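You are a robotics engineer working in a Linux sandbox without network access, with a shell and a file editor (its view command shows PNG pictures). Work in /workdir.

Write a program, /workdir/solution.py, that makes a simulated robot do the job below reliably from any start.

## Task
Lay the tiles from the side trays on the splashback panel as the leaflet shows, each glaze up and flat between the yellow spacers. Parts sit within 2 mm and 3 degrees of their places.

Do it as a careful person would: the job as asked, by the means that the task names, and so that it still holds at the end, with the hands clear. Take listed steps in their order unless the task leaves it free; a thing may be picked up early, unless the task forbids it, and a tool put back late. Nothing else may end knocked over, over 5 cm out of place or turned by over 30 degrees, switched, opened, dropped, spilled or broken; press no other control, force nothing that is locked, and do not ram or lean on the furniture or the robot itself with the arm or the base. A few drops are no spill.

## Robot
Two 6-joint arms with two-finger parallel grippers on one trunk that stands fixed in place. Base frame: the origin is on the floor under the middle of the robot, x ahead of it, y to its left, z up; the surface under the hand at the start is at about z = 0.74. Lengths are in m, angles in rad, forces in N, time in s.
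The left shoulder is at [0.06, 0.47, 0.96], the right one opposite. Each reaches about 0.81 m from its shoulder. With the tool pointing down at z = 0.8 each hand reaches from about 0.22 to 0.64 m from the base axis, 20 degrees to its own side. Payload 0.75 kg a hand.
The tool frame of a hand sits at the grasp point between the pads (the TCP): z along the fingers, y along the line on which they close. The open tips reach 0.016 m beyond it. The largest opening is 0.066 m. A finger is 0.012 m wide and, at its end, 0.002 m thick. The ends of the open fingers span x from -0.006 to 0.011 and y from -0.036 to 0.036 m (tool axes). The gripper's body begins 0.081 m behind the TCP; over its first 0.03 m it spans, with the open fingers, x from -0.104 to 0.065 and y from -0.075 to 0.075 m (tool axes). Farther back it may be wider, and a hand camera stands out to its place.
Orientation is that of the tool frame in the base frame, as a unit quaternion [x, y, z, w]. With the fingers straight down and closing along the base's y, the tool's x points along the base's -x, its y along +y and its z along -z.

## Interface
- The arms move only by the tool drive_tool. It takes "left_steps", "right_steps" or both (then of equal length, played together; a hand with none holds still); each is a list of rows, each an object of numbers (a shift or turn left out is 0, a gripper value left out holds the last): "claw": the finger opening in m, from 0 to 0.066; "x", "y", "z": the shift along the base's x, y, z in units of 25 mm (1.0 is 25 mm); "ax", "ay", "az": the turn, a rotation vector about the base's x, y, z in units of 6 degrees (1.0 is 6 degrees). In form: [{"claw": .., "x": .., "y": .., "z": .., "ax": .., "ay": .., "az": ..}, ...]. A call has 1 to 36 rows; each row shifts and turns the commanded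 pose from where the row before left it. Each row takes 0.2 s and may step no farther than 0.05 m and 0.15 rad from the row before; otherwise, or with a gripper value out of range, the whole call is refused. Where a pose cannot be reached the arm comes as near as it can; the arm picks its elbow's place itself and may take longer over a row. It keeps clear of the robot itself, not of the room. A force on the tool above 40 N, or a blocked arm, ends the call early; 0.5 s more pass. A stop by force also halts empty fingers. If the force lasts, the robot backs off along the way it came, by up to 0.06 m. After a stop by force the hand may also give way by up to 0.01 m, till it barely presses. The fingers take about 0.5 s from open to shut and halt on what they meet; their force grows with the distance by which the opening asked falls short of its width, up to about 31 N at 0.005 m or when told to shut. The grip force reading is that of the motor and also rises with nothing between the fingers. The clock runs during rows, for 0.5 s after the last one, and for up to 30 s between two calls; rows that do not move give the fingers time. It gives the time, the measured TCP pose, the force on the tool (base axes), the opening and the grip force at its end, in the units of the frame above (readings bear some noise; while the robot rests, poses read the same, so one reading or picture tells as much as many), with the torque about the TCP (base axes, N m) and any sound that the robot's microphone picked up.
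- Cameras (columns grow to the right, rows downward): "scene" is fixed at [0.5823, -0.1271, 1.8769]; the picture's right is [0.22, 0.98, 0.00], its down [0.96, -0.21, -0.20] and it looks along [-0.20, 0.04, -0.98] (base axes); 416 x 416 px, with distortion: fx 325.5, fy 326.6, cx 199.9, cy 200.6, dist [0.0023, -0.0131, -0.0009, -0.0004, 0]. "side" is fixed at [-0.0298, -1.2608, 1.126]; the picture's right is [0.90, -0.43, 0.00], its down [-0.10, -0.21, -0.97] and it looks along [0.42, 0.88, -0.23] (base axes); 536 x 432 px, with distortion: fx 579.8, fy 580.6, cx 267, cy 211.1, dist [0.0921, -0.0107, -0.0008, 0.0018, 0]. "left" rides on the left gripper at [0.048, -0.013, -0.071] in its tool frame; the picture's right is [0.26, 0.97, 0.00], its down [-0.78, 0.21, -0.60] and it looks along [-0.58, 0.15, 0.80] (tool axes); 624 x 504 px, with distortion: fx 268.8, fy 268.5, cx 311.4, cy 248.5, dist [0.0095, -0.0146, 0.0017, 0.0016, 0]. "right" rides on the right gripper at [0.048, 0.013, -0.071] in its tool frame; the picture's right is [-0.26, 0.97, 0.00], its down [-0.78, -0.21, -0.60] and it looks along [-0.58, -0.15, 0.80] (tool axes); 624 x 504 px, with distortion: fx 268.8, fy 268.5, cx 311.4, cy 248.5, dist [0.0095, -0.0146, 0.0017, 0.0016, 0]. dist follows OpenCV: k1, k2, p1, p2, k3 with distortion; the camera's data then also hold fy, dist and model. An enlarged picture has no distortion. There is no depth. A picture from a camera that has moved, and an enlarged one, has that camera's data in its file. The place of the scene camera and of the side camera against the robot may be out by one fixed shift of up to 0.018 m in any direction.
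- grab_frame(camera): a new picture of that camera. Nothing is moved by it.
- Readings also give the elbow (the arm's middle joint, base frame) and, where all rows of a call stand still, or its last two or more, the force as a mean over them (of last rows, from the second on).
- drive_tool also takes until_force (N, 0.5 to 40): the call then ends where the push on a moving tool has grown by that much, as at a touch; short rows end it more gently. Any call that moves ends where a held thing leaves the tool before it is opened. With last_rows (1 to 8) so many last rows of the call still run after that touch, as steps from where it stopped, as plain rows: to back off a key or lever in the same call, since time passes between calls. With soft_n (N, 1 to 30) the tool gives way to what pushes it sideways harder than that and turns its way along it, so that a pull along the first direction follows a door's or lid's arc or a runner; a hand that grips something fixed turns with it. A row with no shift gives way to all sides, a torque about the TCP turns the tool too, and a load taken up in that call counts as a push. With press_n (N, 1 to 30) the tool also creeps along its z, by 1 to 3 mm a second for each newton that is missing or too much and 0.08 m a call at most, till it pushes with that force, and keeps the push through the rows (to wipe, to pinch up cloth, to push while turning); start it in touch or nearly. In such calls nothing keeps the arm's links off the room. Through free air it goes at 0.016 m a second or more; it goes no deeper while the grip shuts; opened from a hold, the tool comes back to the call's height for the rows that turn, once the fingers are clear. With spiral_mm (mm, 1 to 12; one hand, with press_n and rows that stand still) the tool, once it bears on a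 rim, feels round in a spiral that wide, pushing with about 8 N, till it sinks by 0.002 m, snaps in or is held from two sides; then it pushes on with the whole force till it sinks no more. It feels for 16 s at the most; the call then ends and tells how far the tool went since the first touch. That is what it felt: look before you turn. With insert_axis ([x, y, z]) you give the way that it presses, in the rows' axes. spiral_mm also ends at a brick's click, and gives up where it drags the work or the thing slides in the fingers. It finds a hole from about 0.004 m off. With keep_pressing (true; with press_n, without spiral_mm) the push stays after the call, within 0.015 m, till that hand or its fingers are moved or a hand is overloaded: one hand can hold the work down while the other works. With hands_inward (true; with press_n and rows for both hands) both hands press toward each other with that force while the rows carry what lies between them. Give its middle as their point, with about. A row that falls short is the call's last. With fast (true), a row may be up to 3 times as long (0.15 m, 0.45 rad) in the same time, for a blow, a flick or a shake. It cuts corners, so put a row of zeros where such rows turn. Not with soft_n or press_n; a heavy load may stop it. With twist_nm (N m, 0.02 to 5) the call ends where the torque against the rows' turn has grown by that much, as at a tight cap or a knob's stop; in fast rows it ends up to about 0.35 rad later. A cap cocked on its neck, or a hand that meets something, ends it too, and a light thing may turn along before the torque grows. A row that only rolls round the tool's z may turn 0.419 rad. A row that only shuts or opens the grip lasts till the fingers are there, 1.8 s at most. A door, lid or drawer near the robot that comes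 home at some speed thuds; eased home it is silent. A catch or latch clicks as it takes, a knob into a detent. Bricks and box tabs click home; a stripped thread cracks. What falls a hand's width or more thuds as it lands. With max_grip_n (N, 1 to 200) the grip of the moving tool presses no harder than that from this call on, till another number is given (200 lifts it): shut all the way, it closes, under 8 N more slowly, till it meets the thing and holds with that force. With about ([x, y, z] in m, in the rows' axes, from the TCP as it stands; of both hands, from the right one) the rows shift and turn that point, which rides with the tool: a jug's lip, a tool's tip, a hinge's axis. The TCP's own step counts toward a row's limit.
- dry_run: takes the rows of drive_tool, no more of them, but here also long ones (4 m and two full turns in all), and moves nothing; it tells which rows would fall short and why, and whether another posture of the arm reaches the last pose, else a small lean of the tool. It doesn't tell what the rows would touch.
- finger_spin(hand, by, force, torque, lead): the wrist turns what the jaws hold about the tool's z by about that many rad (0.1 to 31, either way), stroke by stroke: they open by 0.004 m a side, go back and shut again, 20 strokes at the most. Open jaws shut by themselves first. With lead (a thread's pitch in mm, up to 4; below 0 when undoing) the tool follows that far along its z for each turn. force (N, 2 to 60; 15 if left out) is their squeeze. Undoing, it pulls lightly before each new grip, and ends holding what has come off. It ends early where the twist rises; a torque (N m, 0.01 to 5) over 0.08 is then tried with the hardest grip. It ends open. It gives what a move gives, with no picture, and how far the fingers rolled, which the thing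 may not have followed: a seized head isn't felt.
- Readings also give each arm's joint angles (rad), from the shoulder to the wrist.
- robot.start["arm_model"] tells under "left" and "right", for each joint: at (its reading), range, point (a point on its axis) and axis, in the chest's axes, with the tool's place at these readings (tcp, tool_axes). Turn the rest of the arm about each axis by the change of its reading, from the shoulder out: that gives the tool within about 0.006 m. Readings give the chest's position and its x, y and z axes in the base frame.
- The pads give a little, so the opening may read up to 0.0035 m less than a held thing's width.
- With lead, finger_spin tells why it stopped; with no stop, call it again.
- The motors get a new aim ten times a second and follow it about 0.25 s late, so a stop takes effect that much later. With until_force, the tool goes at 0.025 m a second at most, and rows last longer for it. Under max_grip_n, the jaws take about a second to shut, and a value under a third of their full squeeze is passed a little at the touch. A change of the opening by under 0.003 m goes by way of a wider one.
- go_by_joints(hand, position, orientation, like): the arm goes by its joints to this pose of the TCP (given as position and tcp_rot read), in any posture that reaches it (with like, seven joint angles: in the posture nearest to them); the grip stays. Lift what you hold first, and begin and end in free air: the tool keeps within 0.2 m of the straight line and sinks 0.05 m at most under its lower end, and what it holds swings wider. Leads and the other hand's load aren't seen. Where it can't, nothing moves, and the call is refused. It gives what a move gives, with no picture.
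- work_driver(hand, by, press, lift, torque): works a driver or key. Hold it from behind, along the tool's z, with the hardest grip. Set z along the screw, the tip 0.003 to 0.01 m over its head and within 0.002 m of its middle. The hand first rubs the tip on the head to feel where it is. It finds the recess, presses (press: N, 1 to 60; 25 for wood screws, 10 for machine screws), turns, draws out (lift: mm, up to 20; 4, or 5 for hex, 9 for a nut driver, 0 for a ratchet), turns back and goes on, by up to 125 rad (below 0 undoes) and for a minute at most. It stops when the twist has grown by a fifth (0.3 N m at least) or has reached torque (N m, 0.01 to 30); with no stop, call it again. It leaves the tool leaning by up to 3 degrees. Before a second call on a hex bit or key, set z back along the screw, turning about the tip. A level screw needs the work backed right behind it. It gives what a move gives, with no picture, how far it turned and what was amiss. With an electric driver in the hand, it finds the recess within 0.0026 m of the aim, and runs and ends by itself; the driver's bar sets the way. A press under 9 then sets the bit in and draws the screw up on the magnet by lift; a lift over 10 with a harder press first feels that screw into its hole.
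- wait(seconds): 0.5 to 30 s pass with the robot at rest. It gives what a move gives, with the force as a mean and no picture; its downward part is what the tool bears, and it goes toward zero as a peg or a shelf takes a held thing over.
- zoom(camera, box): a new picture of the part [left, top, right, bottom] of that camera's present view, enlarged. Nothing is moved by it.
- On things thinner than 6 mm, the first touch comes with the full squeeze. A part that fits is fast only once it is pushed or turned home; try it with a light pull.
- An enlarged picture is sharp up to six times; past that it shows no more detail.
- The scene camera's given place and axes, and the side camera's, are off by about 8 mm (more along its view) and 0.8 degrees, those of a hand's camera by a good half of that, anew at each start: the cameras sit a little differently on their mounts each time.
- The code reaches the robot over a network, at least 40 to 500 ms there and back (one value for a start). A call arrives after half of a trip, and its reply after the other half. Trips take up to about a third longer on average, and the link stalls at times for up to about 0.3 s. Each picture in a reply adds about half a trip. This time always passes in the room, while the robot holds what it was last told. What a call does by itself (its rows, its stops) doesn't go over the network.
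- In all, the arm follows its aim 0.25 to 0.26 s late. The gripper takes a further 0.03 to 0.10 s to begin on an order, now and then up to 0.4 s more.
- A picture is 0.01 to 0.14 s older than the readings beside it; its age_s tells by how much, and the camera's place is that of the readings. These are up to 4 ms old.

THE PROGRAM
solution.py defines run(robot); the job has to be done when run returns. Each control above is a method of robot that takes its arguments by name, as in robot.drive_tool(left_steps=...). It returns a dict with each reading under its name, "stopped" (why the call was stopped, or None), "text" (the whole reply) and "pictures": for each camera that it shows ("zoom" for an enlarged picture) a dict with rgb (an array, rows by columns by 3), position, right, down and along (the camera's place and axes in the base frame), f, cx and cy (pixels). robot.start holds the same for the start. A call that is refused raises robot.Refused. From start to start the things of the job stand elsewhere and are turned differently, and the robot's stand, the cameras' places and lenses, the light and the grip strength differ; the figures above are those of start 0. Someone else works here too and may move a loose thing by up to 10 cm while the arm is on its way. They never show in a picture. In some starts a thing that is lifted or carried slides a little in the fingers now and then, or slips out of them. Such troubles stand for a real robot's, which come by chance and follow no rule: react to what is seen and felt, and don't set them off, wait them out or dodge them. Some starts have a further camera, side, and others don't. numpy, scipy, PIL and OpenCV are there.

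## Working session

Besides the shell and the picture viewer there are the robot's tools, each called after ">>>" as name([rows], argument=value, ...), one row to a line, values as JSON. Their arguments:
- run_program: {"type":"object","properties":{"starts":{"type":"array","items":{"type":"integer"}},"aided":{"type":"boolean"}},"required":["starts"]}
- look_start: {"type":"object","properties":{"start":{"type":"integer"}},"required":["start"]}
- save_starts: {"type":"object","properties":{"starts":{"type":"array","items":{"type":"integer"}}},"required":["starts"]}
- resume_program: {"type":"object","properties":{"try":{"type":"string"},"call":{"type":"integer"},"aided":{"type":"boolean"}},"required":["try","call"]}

Start 0 reads:
clock: 0.0
left_position: [0.3394, 0.0957, 0.9974]
left_tcp_rot: [0.002, 1.0, 0.005, -0.005]
left_force: [-0.4, 0.1, -0.3]
left_wrist_torque: [0.02, -0.01, 0.02]
left_width: 0.066
left_gripper_force: 0.1
left_joint angles: [0.929, 0.396, 0.0, 1.23, 0.002, 1.529, 0.923]
left_elbow: [0.1621, 0.3332, 1.2141]
right_position: [0.3579, -0.2894, 0.9866]
right_tcp_rot: [-0.002, 1.0, -0.004, -0.006]
right_force: [0.6, 0.4, -0.2]
right_wrist_torque: [0.04, -0.02, -0.03]
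right_width: 0.066
right_gripper_force: 0.0
right_joint angles: [0.545, 0.003, 0.0, 1.815, 0.0, 1.339, 0.541]
right_elbow: [0.112, -0.439, 1.26]
chest position: [0.0, 0.0, 0.96]
chest axes: [[1.0, 0.0, 0.0], [0.0, 1.0, 0.0], [0.0, 0.0, 1.0]]
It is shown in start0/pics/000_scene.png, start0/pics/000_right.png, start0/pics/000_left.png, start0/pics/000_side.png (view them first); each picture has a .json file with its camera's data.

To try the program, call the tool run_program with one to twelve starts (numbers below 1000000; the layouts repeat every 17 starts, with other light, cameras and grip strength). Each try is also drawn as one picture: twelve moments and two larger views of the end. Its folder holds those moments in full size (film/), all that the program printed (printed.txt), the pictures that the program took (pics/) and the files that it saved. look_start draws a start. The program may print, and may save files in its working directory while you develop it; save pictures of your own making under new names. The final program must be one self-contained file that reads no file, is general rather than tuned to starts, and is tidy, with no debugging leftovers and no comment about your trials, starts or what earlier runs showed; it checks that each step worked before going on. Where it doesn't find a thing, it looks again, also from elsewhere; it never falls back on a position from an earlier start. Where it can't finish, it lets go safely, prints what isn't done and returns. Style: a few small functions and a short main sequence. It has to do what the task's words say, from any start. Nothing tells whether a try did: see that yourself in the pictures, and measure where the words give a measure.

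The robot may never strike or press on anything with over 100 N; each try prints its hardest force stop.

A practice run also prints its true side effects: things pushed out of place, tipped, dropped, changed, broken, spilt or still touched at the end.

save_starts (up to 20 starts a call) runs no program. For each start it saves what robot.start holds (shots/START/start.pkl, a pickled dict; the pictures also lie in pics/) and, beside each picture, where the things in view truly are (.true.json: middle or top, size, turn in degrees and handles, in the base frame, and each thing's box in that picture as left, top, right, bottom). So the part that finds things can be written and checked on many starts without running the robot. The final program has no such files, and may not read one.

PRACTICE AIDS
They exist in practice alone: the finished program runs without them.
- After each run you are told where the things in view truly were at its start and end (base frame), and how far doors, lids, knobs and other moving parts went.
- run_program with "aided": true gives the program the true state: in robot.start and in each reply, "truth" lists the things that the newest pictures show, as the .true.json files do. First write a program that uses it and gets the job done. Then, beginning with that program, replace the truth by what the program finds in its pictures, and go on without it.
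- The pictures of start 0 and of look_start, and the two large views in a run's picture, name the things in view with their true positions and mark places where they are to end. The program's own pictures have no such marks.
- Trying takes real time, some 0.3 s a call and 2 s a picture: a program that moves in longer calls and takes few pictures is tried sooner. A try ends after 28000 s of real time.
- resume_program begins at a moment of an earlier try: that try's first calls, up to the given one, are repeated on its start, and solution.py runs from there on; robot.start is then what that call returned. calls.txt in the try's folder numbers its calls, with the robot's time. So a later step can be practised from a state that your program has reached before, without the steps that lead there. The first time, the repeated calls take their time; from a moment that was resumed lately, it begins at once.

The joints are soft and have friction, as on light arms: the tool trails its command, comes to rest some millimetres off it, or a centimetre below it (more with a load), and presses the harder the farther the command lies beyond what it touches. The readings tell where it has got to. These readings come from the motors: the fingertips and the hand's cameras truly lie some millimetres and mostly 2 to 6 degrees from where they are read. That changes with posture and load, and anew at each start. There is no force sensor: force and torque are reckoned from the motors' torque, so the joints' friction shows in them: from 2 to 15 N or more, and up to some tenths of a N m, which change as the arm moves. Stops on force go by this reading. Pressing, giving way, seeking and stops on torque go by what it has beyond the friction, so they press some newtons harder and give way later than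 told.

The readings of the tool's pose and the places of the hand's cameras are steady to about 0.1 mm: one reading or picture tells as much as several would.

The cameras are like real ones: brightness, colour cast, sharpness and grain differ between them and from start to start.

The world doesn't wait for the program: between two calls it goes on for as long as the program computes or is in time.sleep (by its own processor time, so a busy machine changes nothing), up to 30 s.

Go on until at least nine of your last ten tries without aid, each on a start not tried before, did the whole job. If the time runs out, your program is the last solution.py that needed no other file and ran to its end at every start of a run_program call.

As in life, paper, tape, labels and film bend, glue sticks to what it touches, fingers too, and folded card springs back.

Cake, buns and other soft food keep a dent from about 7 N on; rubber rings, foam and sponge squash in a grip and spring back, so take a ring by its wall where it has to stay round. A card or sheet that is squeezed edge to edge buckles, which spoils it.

```bash
cd /workdir; ls -laR . | head -50; cat start0/pics/*.json
```

```text
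.:
total 16
drwxr-xr-x  4 agent agent 4096 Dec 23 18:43 .
drwxr-xr-x 22 root  root  4096 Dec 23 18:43 ..
drwxr-xr-x  2 agent agent 4096 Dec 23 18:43 pics
drwxr-xr-x  3 agent agent 4096 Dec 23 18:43 start0

./pics:
total 8
drwxr-xr-x 2 agent agent 4096 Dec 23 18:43 .
drwxr-xr-x 4 agent agent 4096 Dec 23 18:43 ..

./start0:
total 12
drwxr-xr-x 3 agent agent 4096 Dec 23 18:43 .
drwxr-xr-x 4 agent agent 4096 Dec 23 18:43 ..
drwxr-xr-x 2 agent agent 4096 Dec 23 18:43 pics

./start0/pics:
total 1496
drwxr-xr-x 2 agent agent   4096 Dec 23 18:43 .
drwxr-xr-x 3 agent agent   4096 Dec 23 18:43 ..
-rw-r--r-- 1 agent agent    275 Jan  1  1970 000_left.json
-rw-r--r-- 1 agent agent 417360 Jan  1  1970 000_left.png
-rw-r--r-- 1 agent agent    278 Jan  1  1970 000_right.json
-rw-r--r-- 1 agent agent 426934 Jan  1  1970 000_right.png
-rw-r--r-- 1 agent agent    278 Jan  1  1970 000_scene.json
-rw-r--r-- 1 agent agent 274863 Jan  1  1970 000_scene.png
-rw-r--r-- 1 agent agent    278 Jan  1  1970 000_side.json
-rw-r--r-- 1 agent agent 377163 Jan  1  1970 000_side.png
{"position": [0.292, 0.0829, 1.0685], "right": [-0.2511, 0.9679, 0.0116], "down": [0.7822, 0.1958, 0.5913], "along": [0.5701, 0.1576, -0.8063], "f": 268.8, "cx": 311.4, "cy": 248.5, "fy": 268.5, "dist": [0.0095, -0.0146, 0.0017, 0.0016, 0], "model": "radial", "age_s": 0.043}{"position": [0.3111, -0.2753, 1.0587], "right": [0.253, 0.9674, -0.0117], "down": [0.7831, -0.1976, 0.5897], "along": [0.5682, -0.1583, -0.8075], "f": 268.8, "cx": 311.4, "cy": 248.5, "fy": 268.5, "dist": [0.0095, -0.0146, 0.0017, 0.0016, 0], "model": "radial", "age_s": 0.021}{"position": [0.5823, -0.1271, 1.8769], "right": [0.2162, 0.9763, 0.0], "down": [0.9564, -0.2118, -0.2012], "along": [-0.1964, 0.0435, -0.9796], "f": 325.5, "cx": 199.9, "cy": 200.6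, "fy": 326.6, "dist": [0.0023, -0.0131, -0.0009, -0.0004, 0], "model": "radial", "age_s": 0.034}{"position": [-0.0298, -1.2608, 1.126], "right": [0.9008, -0.4342, 0.0], "down": [-0.1004, -0.2083, -0.9729], "along": [0.4225, 0.8764, -0.2313], "f": 579.8, "cx": 267.0, "cy": 211.1, "fy": 580.6, "dist": [0.0921, -0.0107, -0.0008, 0.0018, 0], "model": "radial", "age_s": 0.014}
```

View /workdir/start0/pics/000_scene.png

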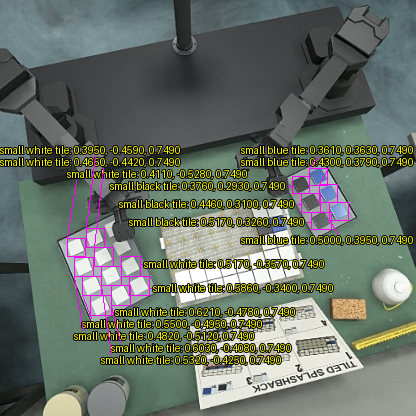

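View /workdir/start0/pics/000_right.png

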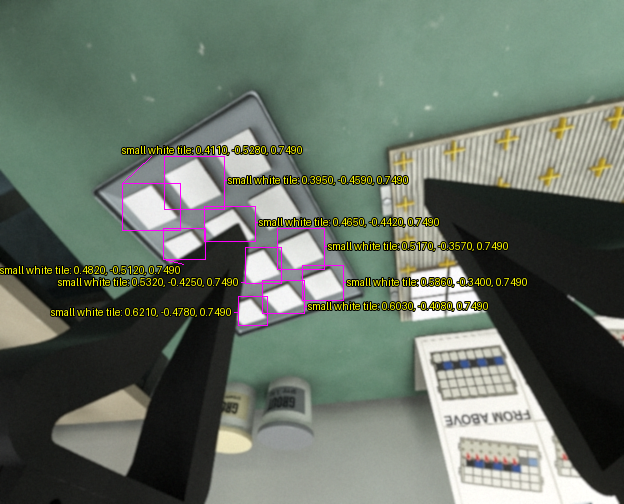

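View /workdir/start0/pics/000_left.png

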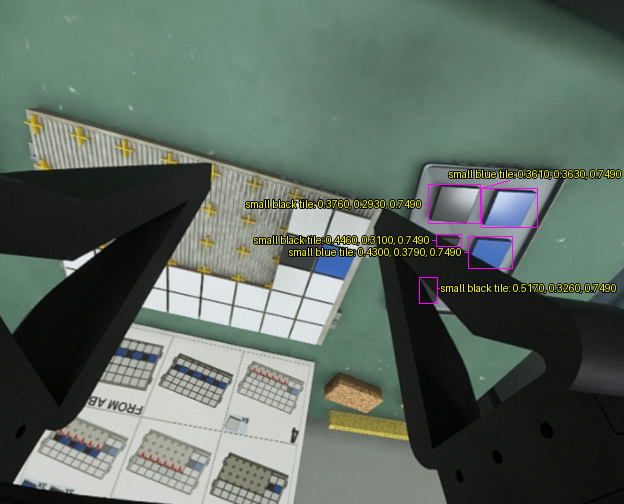

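View /workdir/start0/pics/000_side.png

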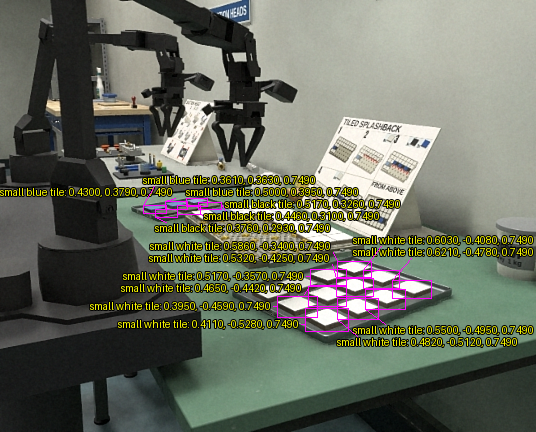

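>>> save_starts(starts=[0,1,2,3,4,5,6,7,8,9,10,11,12,13,14,15,16])

```text
shots/0: start.pkl, pics/000_scene.true.json, pics/000_right.true.json, pics/000_left.true.json, pics/000_side.true.json
shots/1: start.pkl, pics/000_scene.true.json, pics/000_right.true.json, pics/000_left.true.json, pics/000_side.true.json
shots/2: start.pkl, pics/000_scene.true.json, pics/000_right.true.json, pics/000_left.true.json, pics/000_side.true.json
shots/3: start.pkl, pics/000_scene.true.json, pics/000_right.true.json, pics/000_left.true.json, pics/000_side.true.json
shots/4: start.pkl, pics/000_scene.true.json, pics/000_right.true.json, pics/000_left.true.json, pics/000_side.true.json
shots/5: start.pkl, pics/000_scene.true.json, pics/000_right.true.json, pics/000_left.true.json, pics/000_side.true.json
shots/6: start.pkl, pics/000_scene.true.json, pics/000_right.true.json, pics/000_left.true.json, pics/000_side.true.json
shots/7: start.pkl, pics/000_scene.true.json, pics/000_right.true.json, pics/000_left.true.json, pics/000_side.true.json
shots/8: start.pkl, pics/000_scene.true.json, pics/000_right.true.json, pics/000_left.true.json, pics/000_side.true.json
shots/9: start.pkl, pics/000_scene.true.json, pics/000_right.true.json, pics/000_left.true.json, pics/000_side.true.json
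shots/10: start.pkl, pics/000_scene.true.json, pics/000_right.true.json, pics/000_left.true.json, pics/000_side.true.json
shots/11: start.pkl, pics/000_scene.true.json, pics/000_right.true.json, pics/000_left.true.json, pics/000_side.true.json
shots/12: start.pkl, pics/000_scene.true.json, pics/000_right.true.json, pics/000_left.true.json, pics/000_side.true.json
shots/13: start.pkl, pics/000_scene.true.json, pics/000_right.true.json, pics/000_left.true.json, pics/000_side.true.json
shots/14: start.pkl, pics/000_scene.true.json, pics/000_right.true.json, pics/000_left.true.json, pics/000_side.true.json
shots/15: start.pkl, pics/000_scene.true.json, pics/000_right.true.json, pics/000_left.true.json, pics/000_side.true.json
shots/16: start.pkl, pics/000_scene.true.json, pics/000_right.true.json, pics/000_left.true.json, pics/000_side.true.json
```

```bash
cd /workdir; nproc; free -g; python3 -c "import cv2, numpy, scipy; print(cv2.__version__, numpy.__version__, scipy.__version__)"; python3 --version; pip list 2>/dev/null
```

```text
2
               total        used        free      shared  buff/cache   available
Mem:               3           0           3           0           0           3
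Swap:              0           0           0
4.12.0 2.3.5 1.16.1
Python 3.13.15
```

```bash
cd /workdir; ls shots/0 shots/0/pics; python3 -c "
import pickle,json
s=pickle.load(open('shots/0/start.pkl','rb'))
def show(d,ind=0):
    for k,v in d.items():
        if isinstance(v,dict):
            print(' '*ind,k); show(v,ind+2)
        elif hasattr(v,'shape') and v.size>20: print(' '*ind,k,v.shape,v.dtype)
        else: print(' '*ind,k,repr(v)[:2500])
show(s)
"; cat shots/0/pics/000_scene.true.json
```

```text
shots/0:
pics
start.pkl

shots/0/pics:
000_left.json
000_left.png
000_left.true.json
000_right.json
000_right.png
000_right.true.json
000_scene.json
000_scene.png
000_scene.true.json
000_side.json
000_side.png
000_side.true.json
 stopped None
 text 'clock: 0.0\nleft_position: [0.3394, 0.0957, 0.9974]\nleft_tcp_rot: [0.002, 1.0, 0.005, -0.005]\nleft_force: [-0.4, 0.1, -0.3]\nleft_wrist_torque: [0.02, -0.01, 0.02]\nleft_width: 0.066\nleft_gripper_force: 0.1\nleft_joint angles: [0.929, 0.396, 0.0, 1.23, 0.002, 1.529, 0.923]\nleft_elbow: [0.1621, 0.3332, 1.2141]\nright_position: [0.3579, -0.2894, 0.9866]\nright_tcp_rot: [-0.002, 1.0, -0.004, -0.006]\nright_force: [0.6, 0.4, -0.2]\nright_wrist_torque: [0.04, -0.02, -0.03]\nright_width: 0.066\nright_gripper_force: 0.0\nright_joint angles: [0.545, 0.003, 0.0, 1.815, 0.0, 1.339, 0.541]\nright_elbow: [0.112, -0.439, 1.26]\nchest position: [0.0, 0.0, 0.96]\nchest axes: [[1.0, 0.0, 0.0], [0.0, 1.0, 0.0], [0.0, 0.0, 1.0]]'
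 clock 0.0
 left_position [0.3394, 0.0957, 0.9974]
 left_tcp_rot [0.002, 1.0, 0.005, -0.005]
 left_force [-0.4, 0.1, -0.3]
 left_wrist_torque [0.02, -0.01, 0.02]
 left_width 0.066
 left_gripper_force 0.1
 left_joint angles [0.929, 0.396, 0.0, 1.23, 0.002, 1.529, 0.923]
 left_elbow [0.1621, 0.3332, 1.2141]
 right_position [0.3579, -0.2894, 0.9866]
 right_tcp_rot [-0.002, 1.0, -0.004, -0.006]
 right_force [0.6, 0.4, -0.2]
 right_wrist_torque [0.04, -0.02, -0.03]
 right_width 0.066
 right_gripper_force 0.0
 right_joint angles [0.545, 0.003, 0.0, 1.815, 0.0, 1.339, 0.541]
 right_elbow [0.112, -0.439, 1.26]
 chest position [0.0, 0.0, 0.96]
 chest axes [[1.0, 0.0, 0.0], [0.0, 1.0, 0.0], [0.0, 0.0, 1.0]]
 pictures
   scene
     position array([ 0.5823, -0.1271,  1.8769])
     right array([0.2162, 0.9763, 0.    ])
     down array([ 0.9564, -0.2118, -0.2012])
     along array([-0.1964,  0.0435, -0.9796])
     f 325.5
     cx 199.9
     cy 200.6
     fy 326.6
     dist array([ 0.0023, -0.0131, -0.0009, -0.0004,  0.    ])
     model 'radial'
     age_s 0.034
     rgb (416, 416, 3) uint8
   right
     position array([ 0.3111, -0.2753,  1.0587])
     right array([ 0.253 ,  0.9674, -0.0117])
     down array([ 0.7831, -0.1976,  0.5897])
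     along array([ 0.5682, -0.1583, -0.8075])
     f 268.8
     cx 311.4
     cy 248.5
     fy 268.5
     dist array([ 0.0095, -0.0146,  0.0017,  0.0016,  0.    ])
     model 'radial'
     age_s 0.021
     rgb (504, 624, 3) uint8
   left
     position array([0.292 , 0.0829, 1.0685])
     right array([-0.2511,  0.9679,  0.0116])
     down array([0.7822, 0.1958, 0.5913])
     along array([ 0.5701,  0.1576, -0.8063])
     f 268.8
     cx 311.4
     cy 248.5
     fy 268.5
     dist array([ 0.0095, -0.0146,  0.0017,  0.0016,  0.    ])
     model 'radial'
     age_s 0.043
     rgb (504, 624, 3) uint8
   side
     position array([-0.0298, -1.2608,  1.126 ])
     right array([ 0.9008, -0.4342,  0.    ])
     down array([-0.1004, -0.2083, -0.9729])
     along array([ 0.4225,  0.8764, -0.2313])
     f 579.8
     cx 267.0
     cy 211.1
     fy 580.6
     dist array([ 0.0921, -0.0107, -0.0008,  0.0018,  0.    ])
     model 'radial'
     age_s 0.014
     rgb (432, 536, 3) uint8
 arm_model
   left
     at [0.92886, 0.39584, 0.0, 1.23081, 0.00192, 1.52961, 0.92258]
     range [[-3.05433, 3.05433], [-1.81514, 1.22173], [0.0, 0.0], [0.03491, 3.10669], [-3.05433, 3.05433], [-1.8326, 2.19911], [-3.05433, 3.05433]]
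     point [[0.06, 0.47, -0.048], [0.06, 0.47, 0.0], [0.06, 0.47, 0.0], [0.1622, 0.3333, 0.2538], [0.2817, 0.1734, 0.2427], [0.3415, 0.0935, 0.2371], [0.3404, 0.0946, 0.1323]]
     axis [[0.0, 0.0, -1.0], [0.8009, 0.5988, 0.0], [0.0, 0.0, 0.0], [0.8009, 0.5988, 0.0], [-0.5979, 0.7996, 0.0559], [0.8008, 0.5989, -0.0019], [0.0104, -0.0107, 0.9999]]
     slides [False, False, False, False, False, False, False]
     tcp [0.3395, 0.0956, 0.0373]
     tool_axes [[-0.9999, 0.0053, 0.0096], [0.0054, 0.9999, 0.0106], [-0.0096, 0.0107, -0.9999]]
   right
     at [0.54507, 0.00262, 0.0, 1.81514, -0.00052, 1.33849, 0.54158]
     range [[-3.05433, 3.05433], [-1.81514, 1.22173], [0.0, 0.0], [0.03491, 3.10669], [-3.05433, 3.05433], [-1.8326, 2.19911], [-3.05433, 3.05433]]
     point [[0.06, -0.47, -0.048], [0.06, -0.47, 0.0], [0.06, -0.47, 0.0], [0.1116, -0.4387, 0.2998], [0.2774, -0.3382, 0.2509], [0.3604, -0.2879, 0.2265], [0.3591, -0.2887, 0.1217]]
     axis [[0.0, 0.0, 1.0], [-0.5185, 0.8551, 0.0], [0.0, 0.0, 0.0], [-0.5185, 0.8551, 0.0], [0.8291, 0.5027, -0.2446], [-0.5186, 0.855, -0.0005], [-0.0124, -0.0081, -0.9999]]
     slides [False, False, False, False, False, False, False]
     tcp [0.358, -0.2895, 0.0267]
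     tool_axes [[-0.9999, -0.0028, 0.0116], [-0.0029, 1.0, -0.008], [-0.0116, -0.0081, -0.9999]]
{"time_s": 0.0, "things": [{"name": "small black tile", "centre": [0.517, 0.326, 0.749], "size": [0.048, 0.048, 0.01], "yaw": -76.0, "tilt": 0, "foot_top_z": [0.744, 0.754], "box": [311, 212, 331, 229]}, {"name": "small black tile", "centre": [0.446, 0.31, 0.749], "size": [0.048, 0.048, 0.01], "yaw": -77.0, "tilt": 0, "foot_top_z": [0.744, 0.754], "box": [301, 193, 320, 212]}, {"name": "small black tile", "centre": [0.376, 0.293, 0.749], "size": [0.048, 0.048, 0.01], "yaw": -77.0, "tilt": 0, "foot_top_z": [0.744, 0.754], "box": [292, 176, 309, 193]}, {"name": "small blue tile", "centre": [0.5, 0.395, 0.749], "size": [0.048, 0.048, 0.01], "yaw": -80.0, "tilt": 0, "foot_top_z": [0.744, 0.754], "box": [329, 202, 348, 220]}, {"name": "small blue tile", "centre": [0.43, 0.379, 0.749], "size": [0.048, 0.048, 0.01], "yaw": -78.0, "tilt": 0, "foot_top_z": [0.744, 0.754], "box": [319, 184, 337, 202]}, {"name": "small blue tile", "centre": [0.361, 0.363, 0.749], "size": [0.048, 0.048, 0.01], "yaw": -76.0, "tilt": 0, "foot_top_z": [0.744, 0.754], "box": [309, 168, 327, 185]}, {"name": "small white tile", "centre": [0.621, -0.478, 0.749], "size": [0.048, 0.048, 0.01], "yaw": -77.0, "tilt": 0, "foot_top_z": [0.744, 0.754], "box": [90, 295, 111, 315]}, {"name": "small white tile", "centre": [0.55, -0.495, 0.749], "size": [0.048, 0.048, 0.01], "yaw": -77.0, "tilt": 0, "foot_top_z": [0.744, 0.754], "box": [82, 276, 101, 295]}, {"name": "small white tile", "centre": [0.482, -0.512, 0.749], "size": [0.048, 0.048, 0.01], "yaw": -79.0, "tilt": 0, "foot_top_z": [0.744, 0.754], "box": [74, 257, 93, 276]}, {"name": "small white tile", "centre": [0.411, -0.528, 0.749], "size": [0.048, 0.048, 0.01],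 "yaw": -79.0, "tilt": 0, "foot_top_z": [0.744, 0.754], "box": [67, 238, 85, 256]}, {"name": "small white tile", "centre": [0.603, -0.408, 0.749], "size": [0.048, 0.048, 0.01], "yaw": -74.0, "tilt": 0, "foot_top_z": [0.744, 0.754], "box": [111, 285, 130, 305]}, {"name": "small white tile", "centre": [0.532, -0.425, 0.749], "size": [0.048, 0.048, 0.01], "yaw": -77.0, "tilt": 0, "foot_top_z": [0.744, 0.754], "box": [101, 266, 121, 285]}, {"name": "small white tile", "centre": [0.465, -0.442, 0.749], "size": [0.048, 0.048, 0.01], "yaw": -75.0, "tilt": 0, "foot_top_z": [0.744, 0.754], "box": [94, 247, 113, 266]}, {"name": "small white tile", "centre": [0.395, -0.459, 0.749], "size": [0.048, 0.048, 0.01], "yaw": -78.0, "tilt": 0, "foot_top_z": [0.744, 0.754], "box": [86, 228, 104, 247]}, {"name": "small white tile", "centre": [0.586, -0.34, 0.749], "size": [0.048, 0.048, 0.01], "yaw": -76.0, "tilt": 0, "foot_top_z": [0.744, 0.754], "box": [129, 276, 149, 295]}, {"name": "small white tile", "centre": [0.517, -0.357, 0.749], "size": [0.048, 0.048, 0.01], "yaw": -75.0, "tilt": 0, "foot_top_z": [0.744, 0.754], "box": [121, 256, 140, 276]}]}
```

```bash
cd /workdir; mkdir -p v; cat > mont.py <<'E'
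import pickle,cv2,numpy as np,sys
for cam in ['scene','side']:
  ims=[]
  for i in range(17):
    s=pickle.load(open(f'shots/{i}/start.pkl','rb'))
    if cam not in s['pictures']: print(i,'no',cam); continue
    p=s['pictures'][cam]
    im=p['rgb'][:,:,::-1].copy()
    print(i,cam,im.shape,p['position'],p['along'],p['f'], s['left_position'], s['right_position'], s['chest position'])
    im=cv2.resize(im,(520,520) if cam=='scene' else (520,420))
    cv2.putText(im,str(i),(5,25),0,1,(0,0,255),2)
    ims.append(im)
  while len(ims)%9: ims.append(ims[0]*0)
  for k in range(len(ims)//9):
    cv2.imwrite(f'v/{cam}{k}.png',np.vstack([np.hstack(ims[k*9+r*3:k*9+r*3+3]) for r in range(3)]))
E
python3 mont.py
```

```text
0 scene (416, 416, 3) [ 0.5823 -0.1271  1.8769] [-0.1964  0.0435 -0.9796] 325.5 [0.3394, 0.0957, 0.9974] [0.3579, -0.2894, 0.9866] [0.0, 0.0, 0.96]
1 scene (416, 416, 3) [0.1001 0.2181 2.1715] [ 0.2353 -0.2162 -0.9476] 563.0 [0.347, 0.0582, 0.9828] [0.3038, -0.1806, 1.0837] [-0.0, 0.0, 0.96]
2 scene (416, 416, 3) [ 0.2604 -0.1128  1.858 ] [ 0.1574  0.0996 -0.9825] 317.6 [0.3269, 0.1339, 1.0351] [0.3216, -0.1454, 1.0413] [0.0, 0.0001, 0.9599]
3 scene (416, 416, 3) [ 0.6358 -0.2362  2.2049] [-0.1738  0.0987 -0.9798] 453.2 [0.3426, 0.0822, 1.0001] [0.3691, -0.2807, 1.0717] [-0.0001, 0.0002, 0.9598]
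4 scene (416, 416, 3) [0.0514 0.1365 2.2489] [ 0.3121 -0.1263 -0.9416] 521.2 [0.2832, 0.0563, 1.067] [0.2935, -0.7482, 1.0482] [-0.0, -0.0001, 0.9601]
5 scene (416, 416, 3) [0.6754 0.2276 1.8235] [-0.2199 -0.2359 -0.9466] 372.6 [0.2835, 0.0532, 1.0486] [0.4747, -0.3248, 0.9894] [-0.0001, 0.0001, 0.9599]
6 scene (416, 416, 3) [0.5233 0.0957 1.8641] [-0.1163 -0.0839 -0.9897] 337.6 [0.3846, 0.1604, 0.9849] [0.318, -0.1537, 1.0586] [0.0001, -0.0001, 0.96]
7 scene (416, 416, 3) [ 0.1328 -0.1188  2.2081] [ 0.2824  0.0158 -0.9592] 454.1 [0.2844, 0.0481, 1.0523] [0.381, -0.2845, 0.9936] [0.0001, 0.0, 0.9601]
8 scene (416, 416, 3) [ 0.1514 -0.459   2.1518] [ 0.1913  0.275  -0.9422] 446.9 [0.2843, 0.0491, 1.0627] [0.3376, -0.2461, 1.0506] [0.0001, -0.0, 0.9599]
9 scene (416, 416, 3) [ 0.495  -0.1382  1.9211] [-0.0945  0.0649 -0.9934] 347.5 [0.2791, 0.0746, 1.0637] [0.336, -0.2483, 1.0411] [-0.0001, -0.0001, 0.9598]
10 scene (416, 416, 3) [0.2388 0.1831 1.8344] [ 0.1306 -0.1838 -0.9743] 376.1 [0.399, 0.1199, 0.9582] [0.4703, -0.3673, 1.0156] [0.0002, 0.0, 0.96]
11 scene (416, 416, 3) [0.292  0.0422 1.8698] [ 0.0893 -0.0698 -0.9936] 319.6 [0.339, 0.0983, 1.0479] [0.4207, -0.2901, 1.0075] [-0.0002, -0.0001, 0.9599]
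12 scene (416, 416, 3) [ 0.3016 -0.1927  1.8712] [ 0.1292  0.0472 -0.9905] 321.4 [0.341, 0.0883, 0.9926] [0.3657, -0.2015, 1.0484] [0.0002, -0.0001, 0.96]
13 scene (416, 416, 3) [ 0.268  -0.0185  1.8488] [ 0.1717 -0.0545 -0.9836] 307.9 [0.3487, 0.0491, 0.9906] [0.4413, -0.3573, 1.0598] [0.0002, 0.0, 0.96]
14 scene (416, 416, 3) [0.2371 0.1805 1.8118] [ 0.1635 -0.2629 -0.9509] 385.2 [0.3447, 0.0729, 1.0317] [0.3771, -0.3064, 1.0204] [0.0001, -0.0001, 0.96]
15 scene (416, 416, 3) [0.2505 0.1443 1.8871] [ 0.2237 -0.101  -0.9694] 423.6 [0.3945, 0.1328, 0.9584] [0.364, -0.2037, 1.0352] [-0.0, -0.0001, 0.9599]
16 scene (416, 416, 3) [ 0.2847 -0.2779  1.857 ] [ 0.1695  0.2141 -0.962 ] 349.6 [0.3383, 0.0994, 0.9951] [0.265, -0.1133, 1.0762] [0.0, -0.0, 0.96]
0 side (432, 536, 3) [-0.0298 -1.2608  1.126 ] [ 0.4225  0.8764 -0.2313] 579.8 [0.3394, 0.0957, 0.9974] [0.3579, -0.2894, 0.9866] [0.0, 0.0, 0.96]
1 side (432, 536, 3) [-0.035  -1.1812  1.4663] [ 0.4412  0.7643 -0.4704] 579.8 [0.347, 0.0582, 0.9828] [0.3038, -0.1806, 1.0837] [-0.0, 0.0, 0.96]
2 side (432, 536, 3) [0.0137 1.1669 1.2707] [ 0.3541 -0.8655 -0.3543] 579.8 [0.3269, 0.1339, 1.0351] [0.3216, -0.1454, 1.0413] [0.0, 0.0001, 0.9599]
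3 side (432, 536, 3) [ 0.2647 -0.983   1.1808] [ 0.1798  0.9027 -0.3909] 512.1 [0.3426, 0.0822, 1.0001] [0.3691, -0.2807, 1.0717] [-0.0001, 0.0002, 0.9598]
4 side (432, 536, 3) [-0.4425 -1.0614  1.4558] [ 0.6378  0.6477 -0.4168] 579.8 [0.2832, 0.0563, 1.067] [0.2935, -0.7482, 1.0482] [-0.0, -0.0001, 0.9601]
5 side (432, 536, 3) [ 0.2182 -0.9398  1.1173] [ 0.3931  0.864  -0.3146] 519.2 [0.2835, 0.0532, 1.0486] [0.4747, -0.3248, 0.9894] [-0.0001, 0.0001, 0.9599]
6 side (432, 536, 3) [ 0.0189 -1.1118  1.4058] [ 0.4188  0.7875 -0.452 ] 579.8 [0.3846, 0.1604, 0.9849] [0.318, -0.1537, 1.0586] [0.0001, -0.0001, 0.96]
7 side (432, 536, 3) [ 0.2054 -1.0217  1.0643] [ 0.3547  0.8918 -0.2808] 498.9 [0.2844, 0.0481, 1.0523] [0.381, -0.2845, 0.9936] [0.0001, 0.0, 0.9601]
8 side (432, 536, 3) [ 0.0803 -0.9073  1.2051] [ 0.4251  0.7966 -0.4299] 477.1 [0.2843, 0.0491, 1.0627] [0.3376, -0.2461, 1.0506] [0.0001, -0.0, 0.9599]
9 side (432, 536, 3) [0.0704 0.7963 1.2924] [ 0.4254 -0.7528 -0.5024] 490.3 [0.2791, 0.0746, 1.0637] [0.336, -0.2483, 1.0411] [-0.0001, -0.0001, 0.9598]
10 side (432, 536, 3) [ 0.1747 -0.9311  1.0814] [ 0.3618  0.886  -0.2898] 527.8 [0.399, 0.1199, 0.9582] [0.4703, -0.3673, 1.0156] [0.0002, 0.0, 0.96]
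11 side (432, 536, 3) [ 0.1222 -0.9243  1.0687] [ 0.4148  0.867  -0.2761] 566.6 [0.339, 0.0983, 1.0479] [0.4207, -0.2901, 1.0075] [-0.0002, -0.0001, 0.9599]
12 side (432, 536, 3) [-0.0313 -1.167   1.4336] [ 0.4171  0.76   -0.4984] 579.8 [0.341, 0.0883, 0.9926] [0.3657, -0.2015, 1.0484] [0.0002, -0.0001, 0.96]
13 side (432, 536, 3) [0.0881 1.1428 1.2193] [ 0.3336 -0.8917 -0.3058] 579.8 [0.3487, 0.0491, 0.9906] [0.4413, -0.3573, 1.0598] [0.0002, 0.0, 0.96]
14 side (432, 536, 3) [ 0.0984 -0.8798  1.2772] [ 0.3965  0.7728 -0.4955] 493.3 [0.3447, 0.0729, 1.0317] [0.3771, -0.3064, 1.0204] [0.0001, -0.0001, 0.96]
15 side (432, 536, 3) [ 0.1861 -0.9223  1.1322] [ 0.3856  0.8722 -0.3008] 474.2 [0.3945, 0.1328, 0.9584] [0.364, -0.2037, 1.0352] [-0.0, -0.0001, 0.9599]
16 side (432, 536, 3) [0.2053 0.87   1.2096] [ 0.3284 -0.8439 -0.4243] 521.8 [0.3383, 0.0994, 0.9951] [0.265, -0.1133, 1.0762] [0.0, -0.0, 0.96]
```

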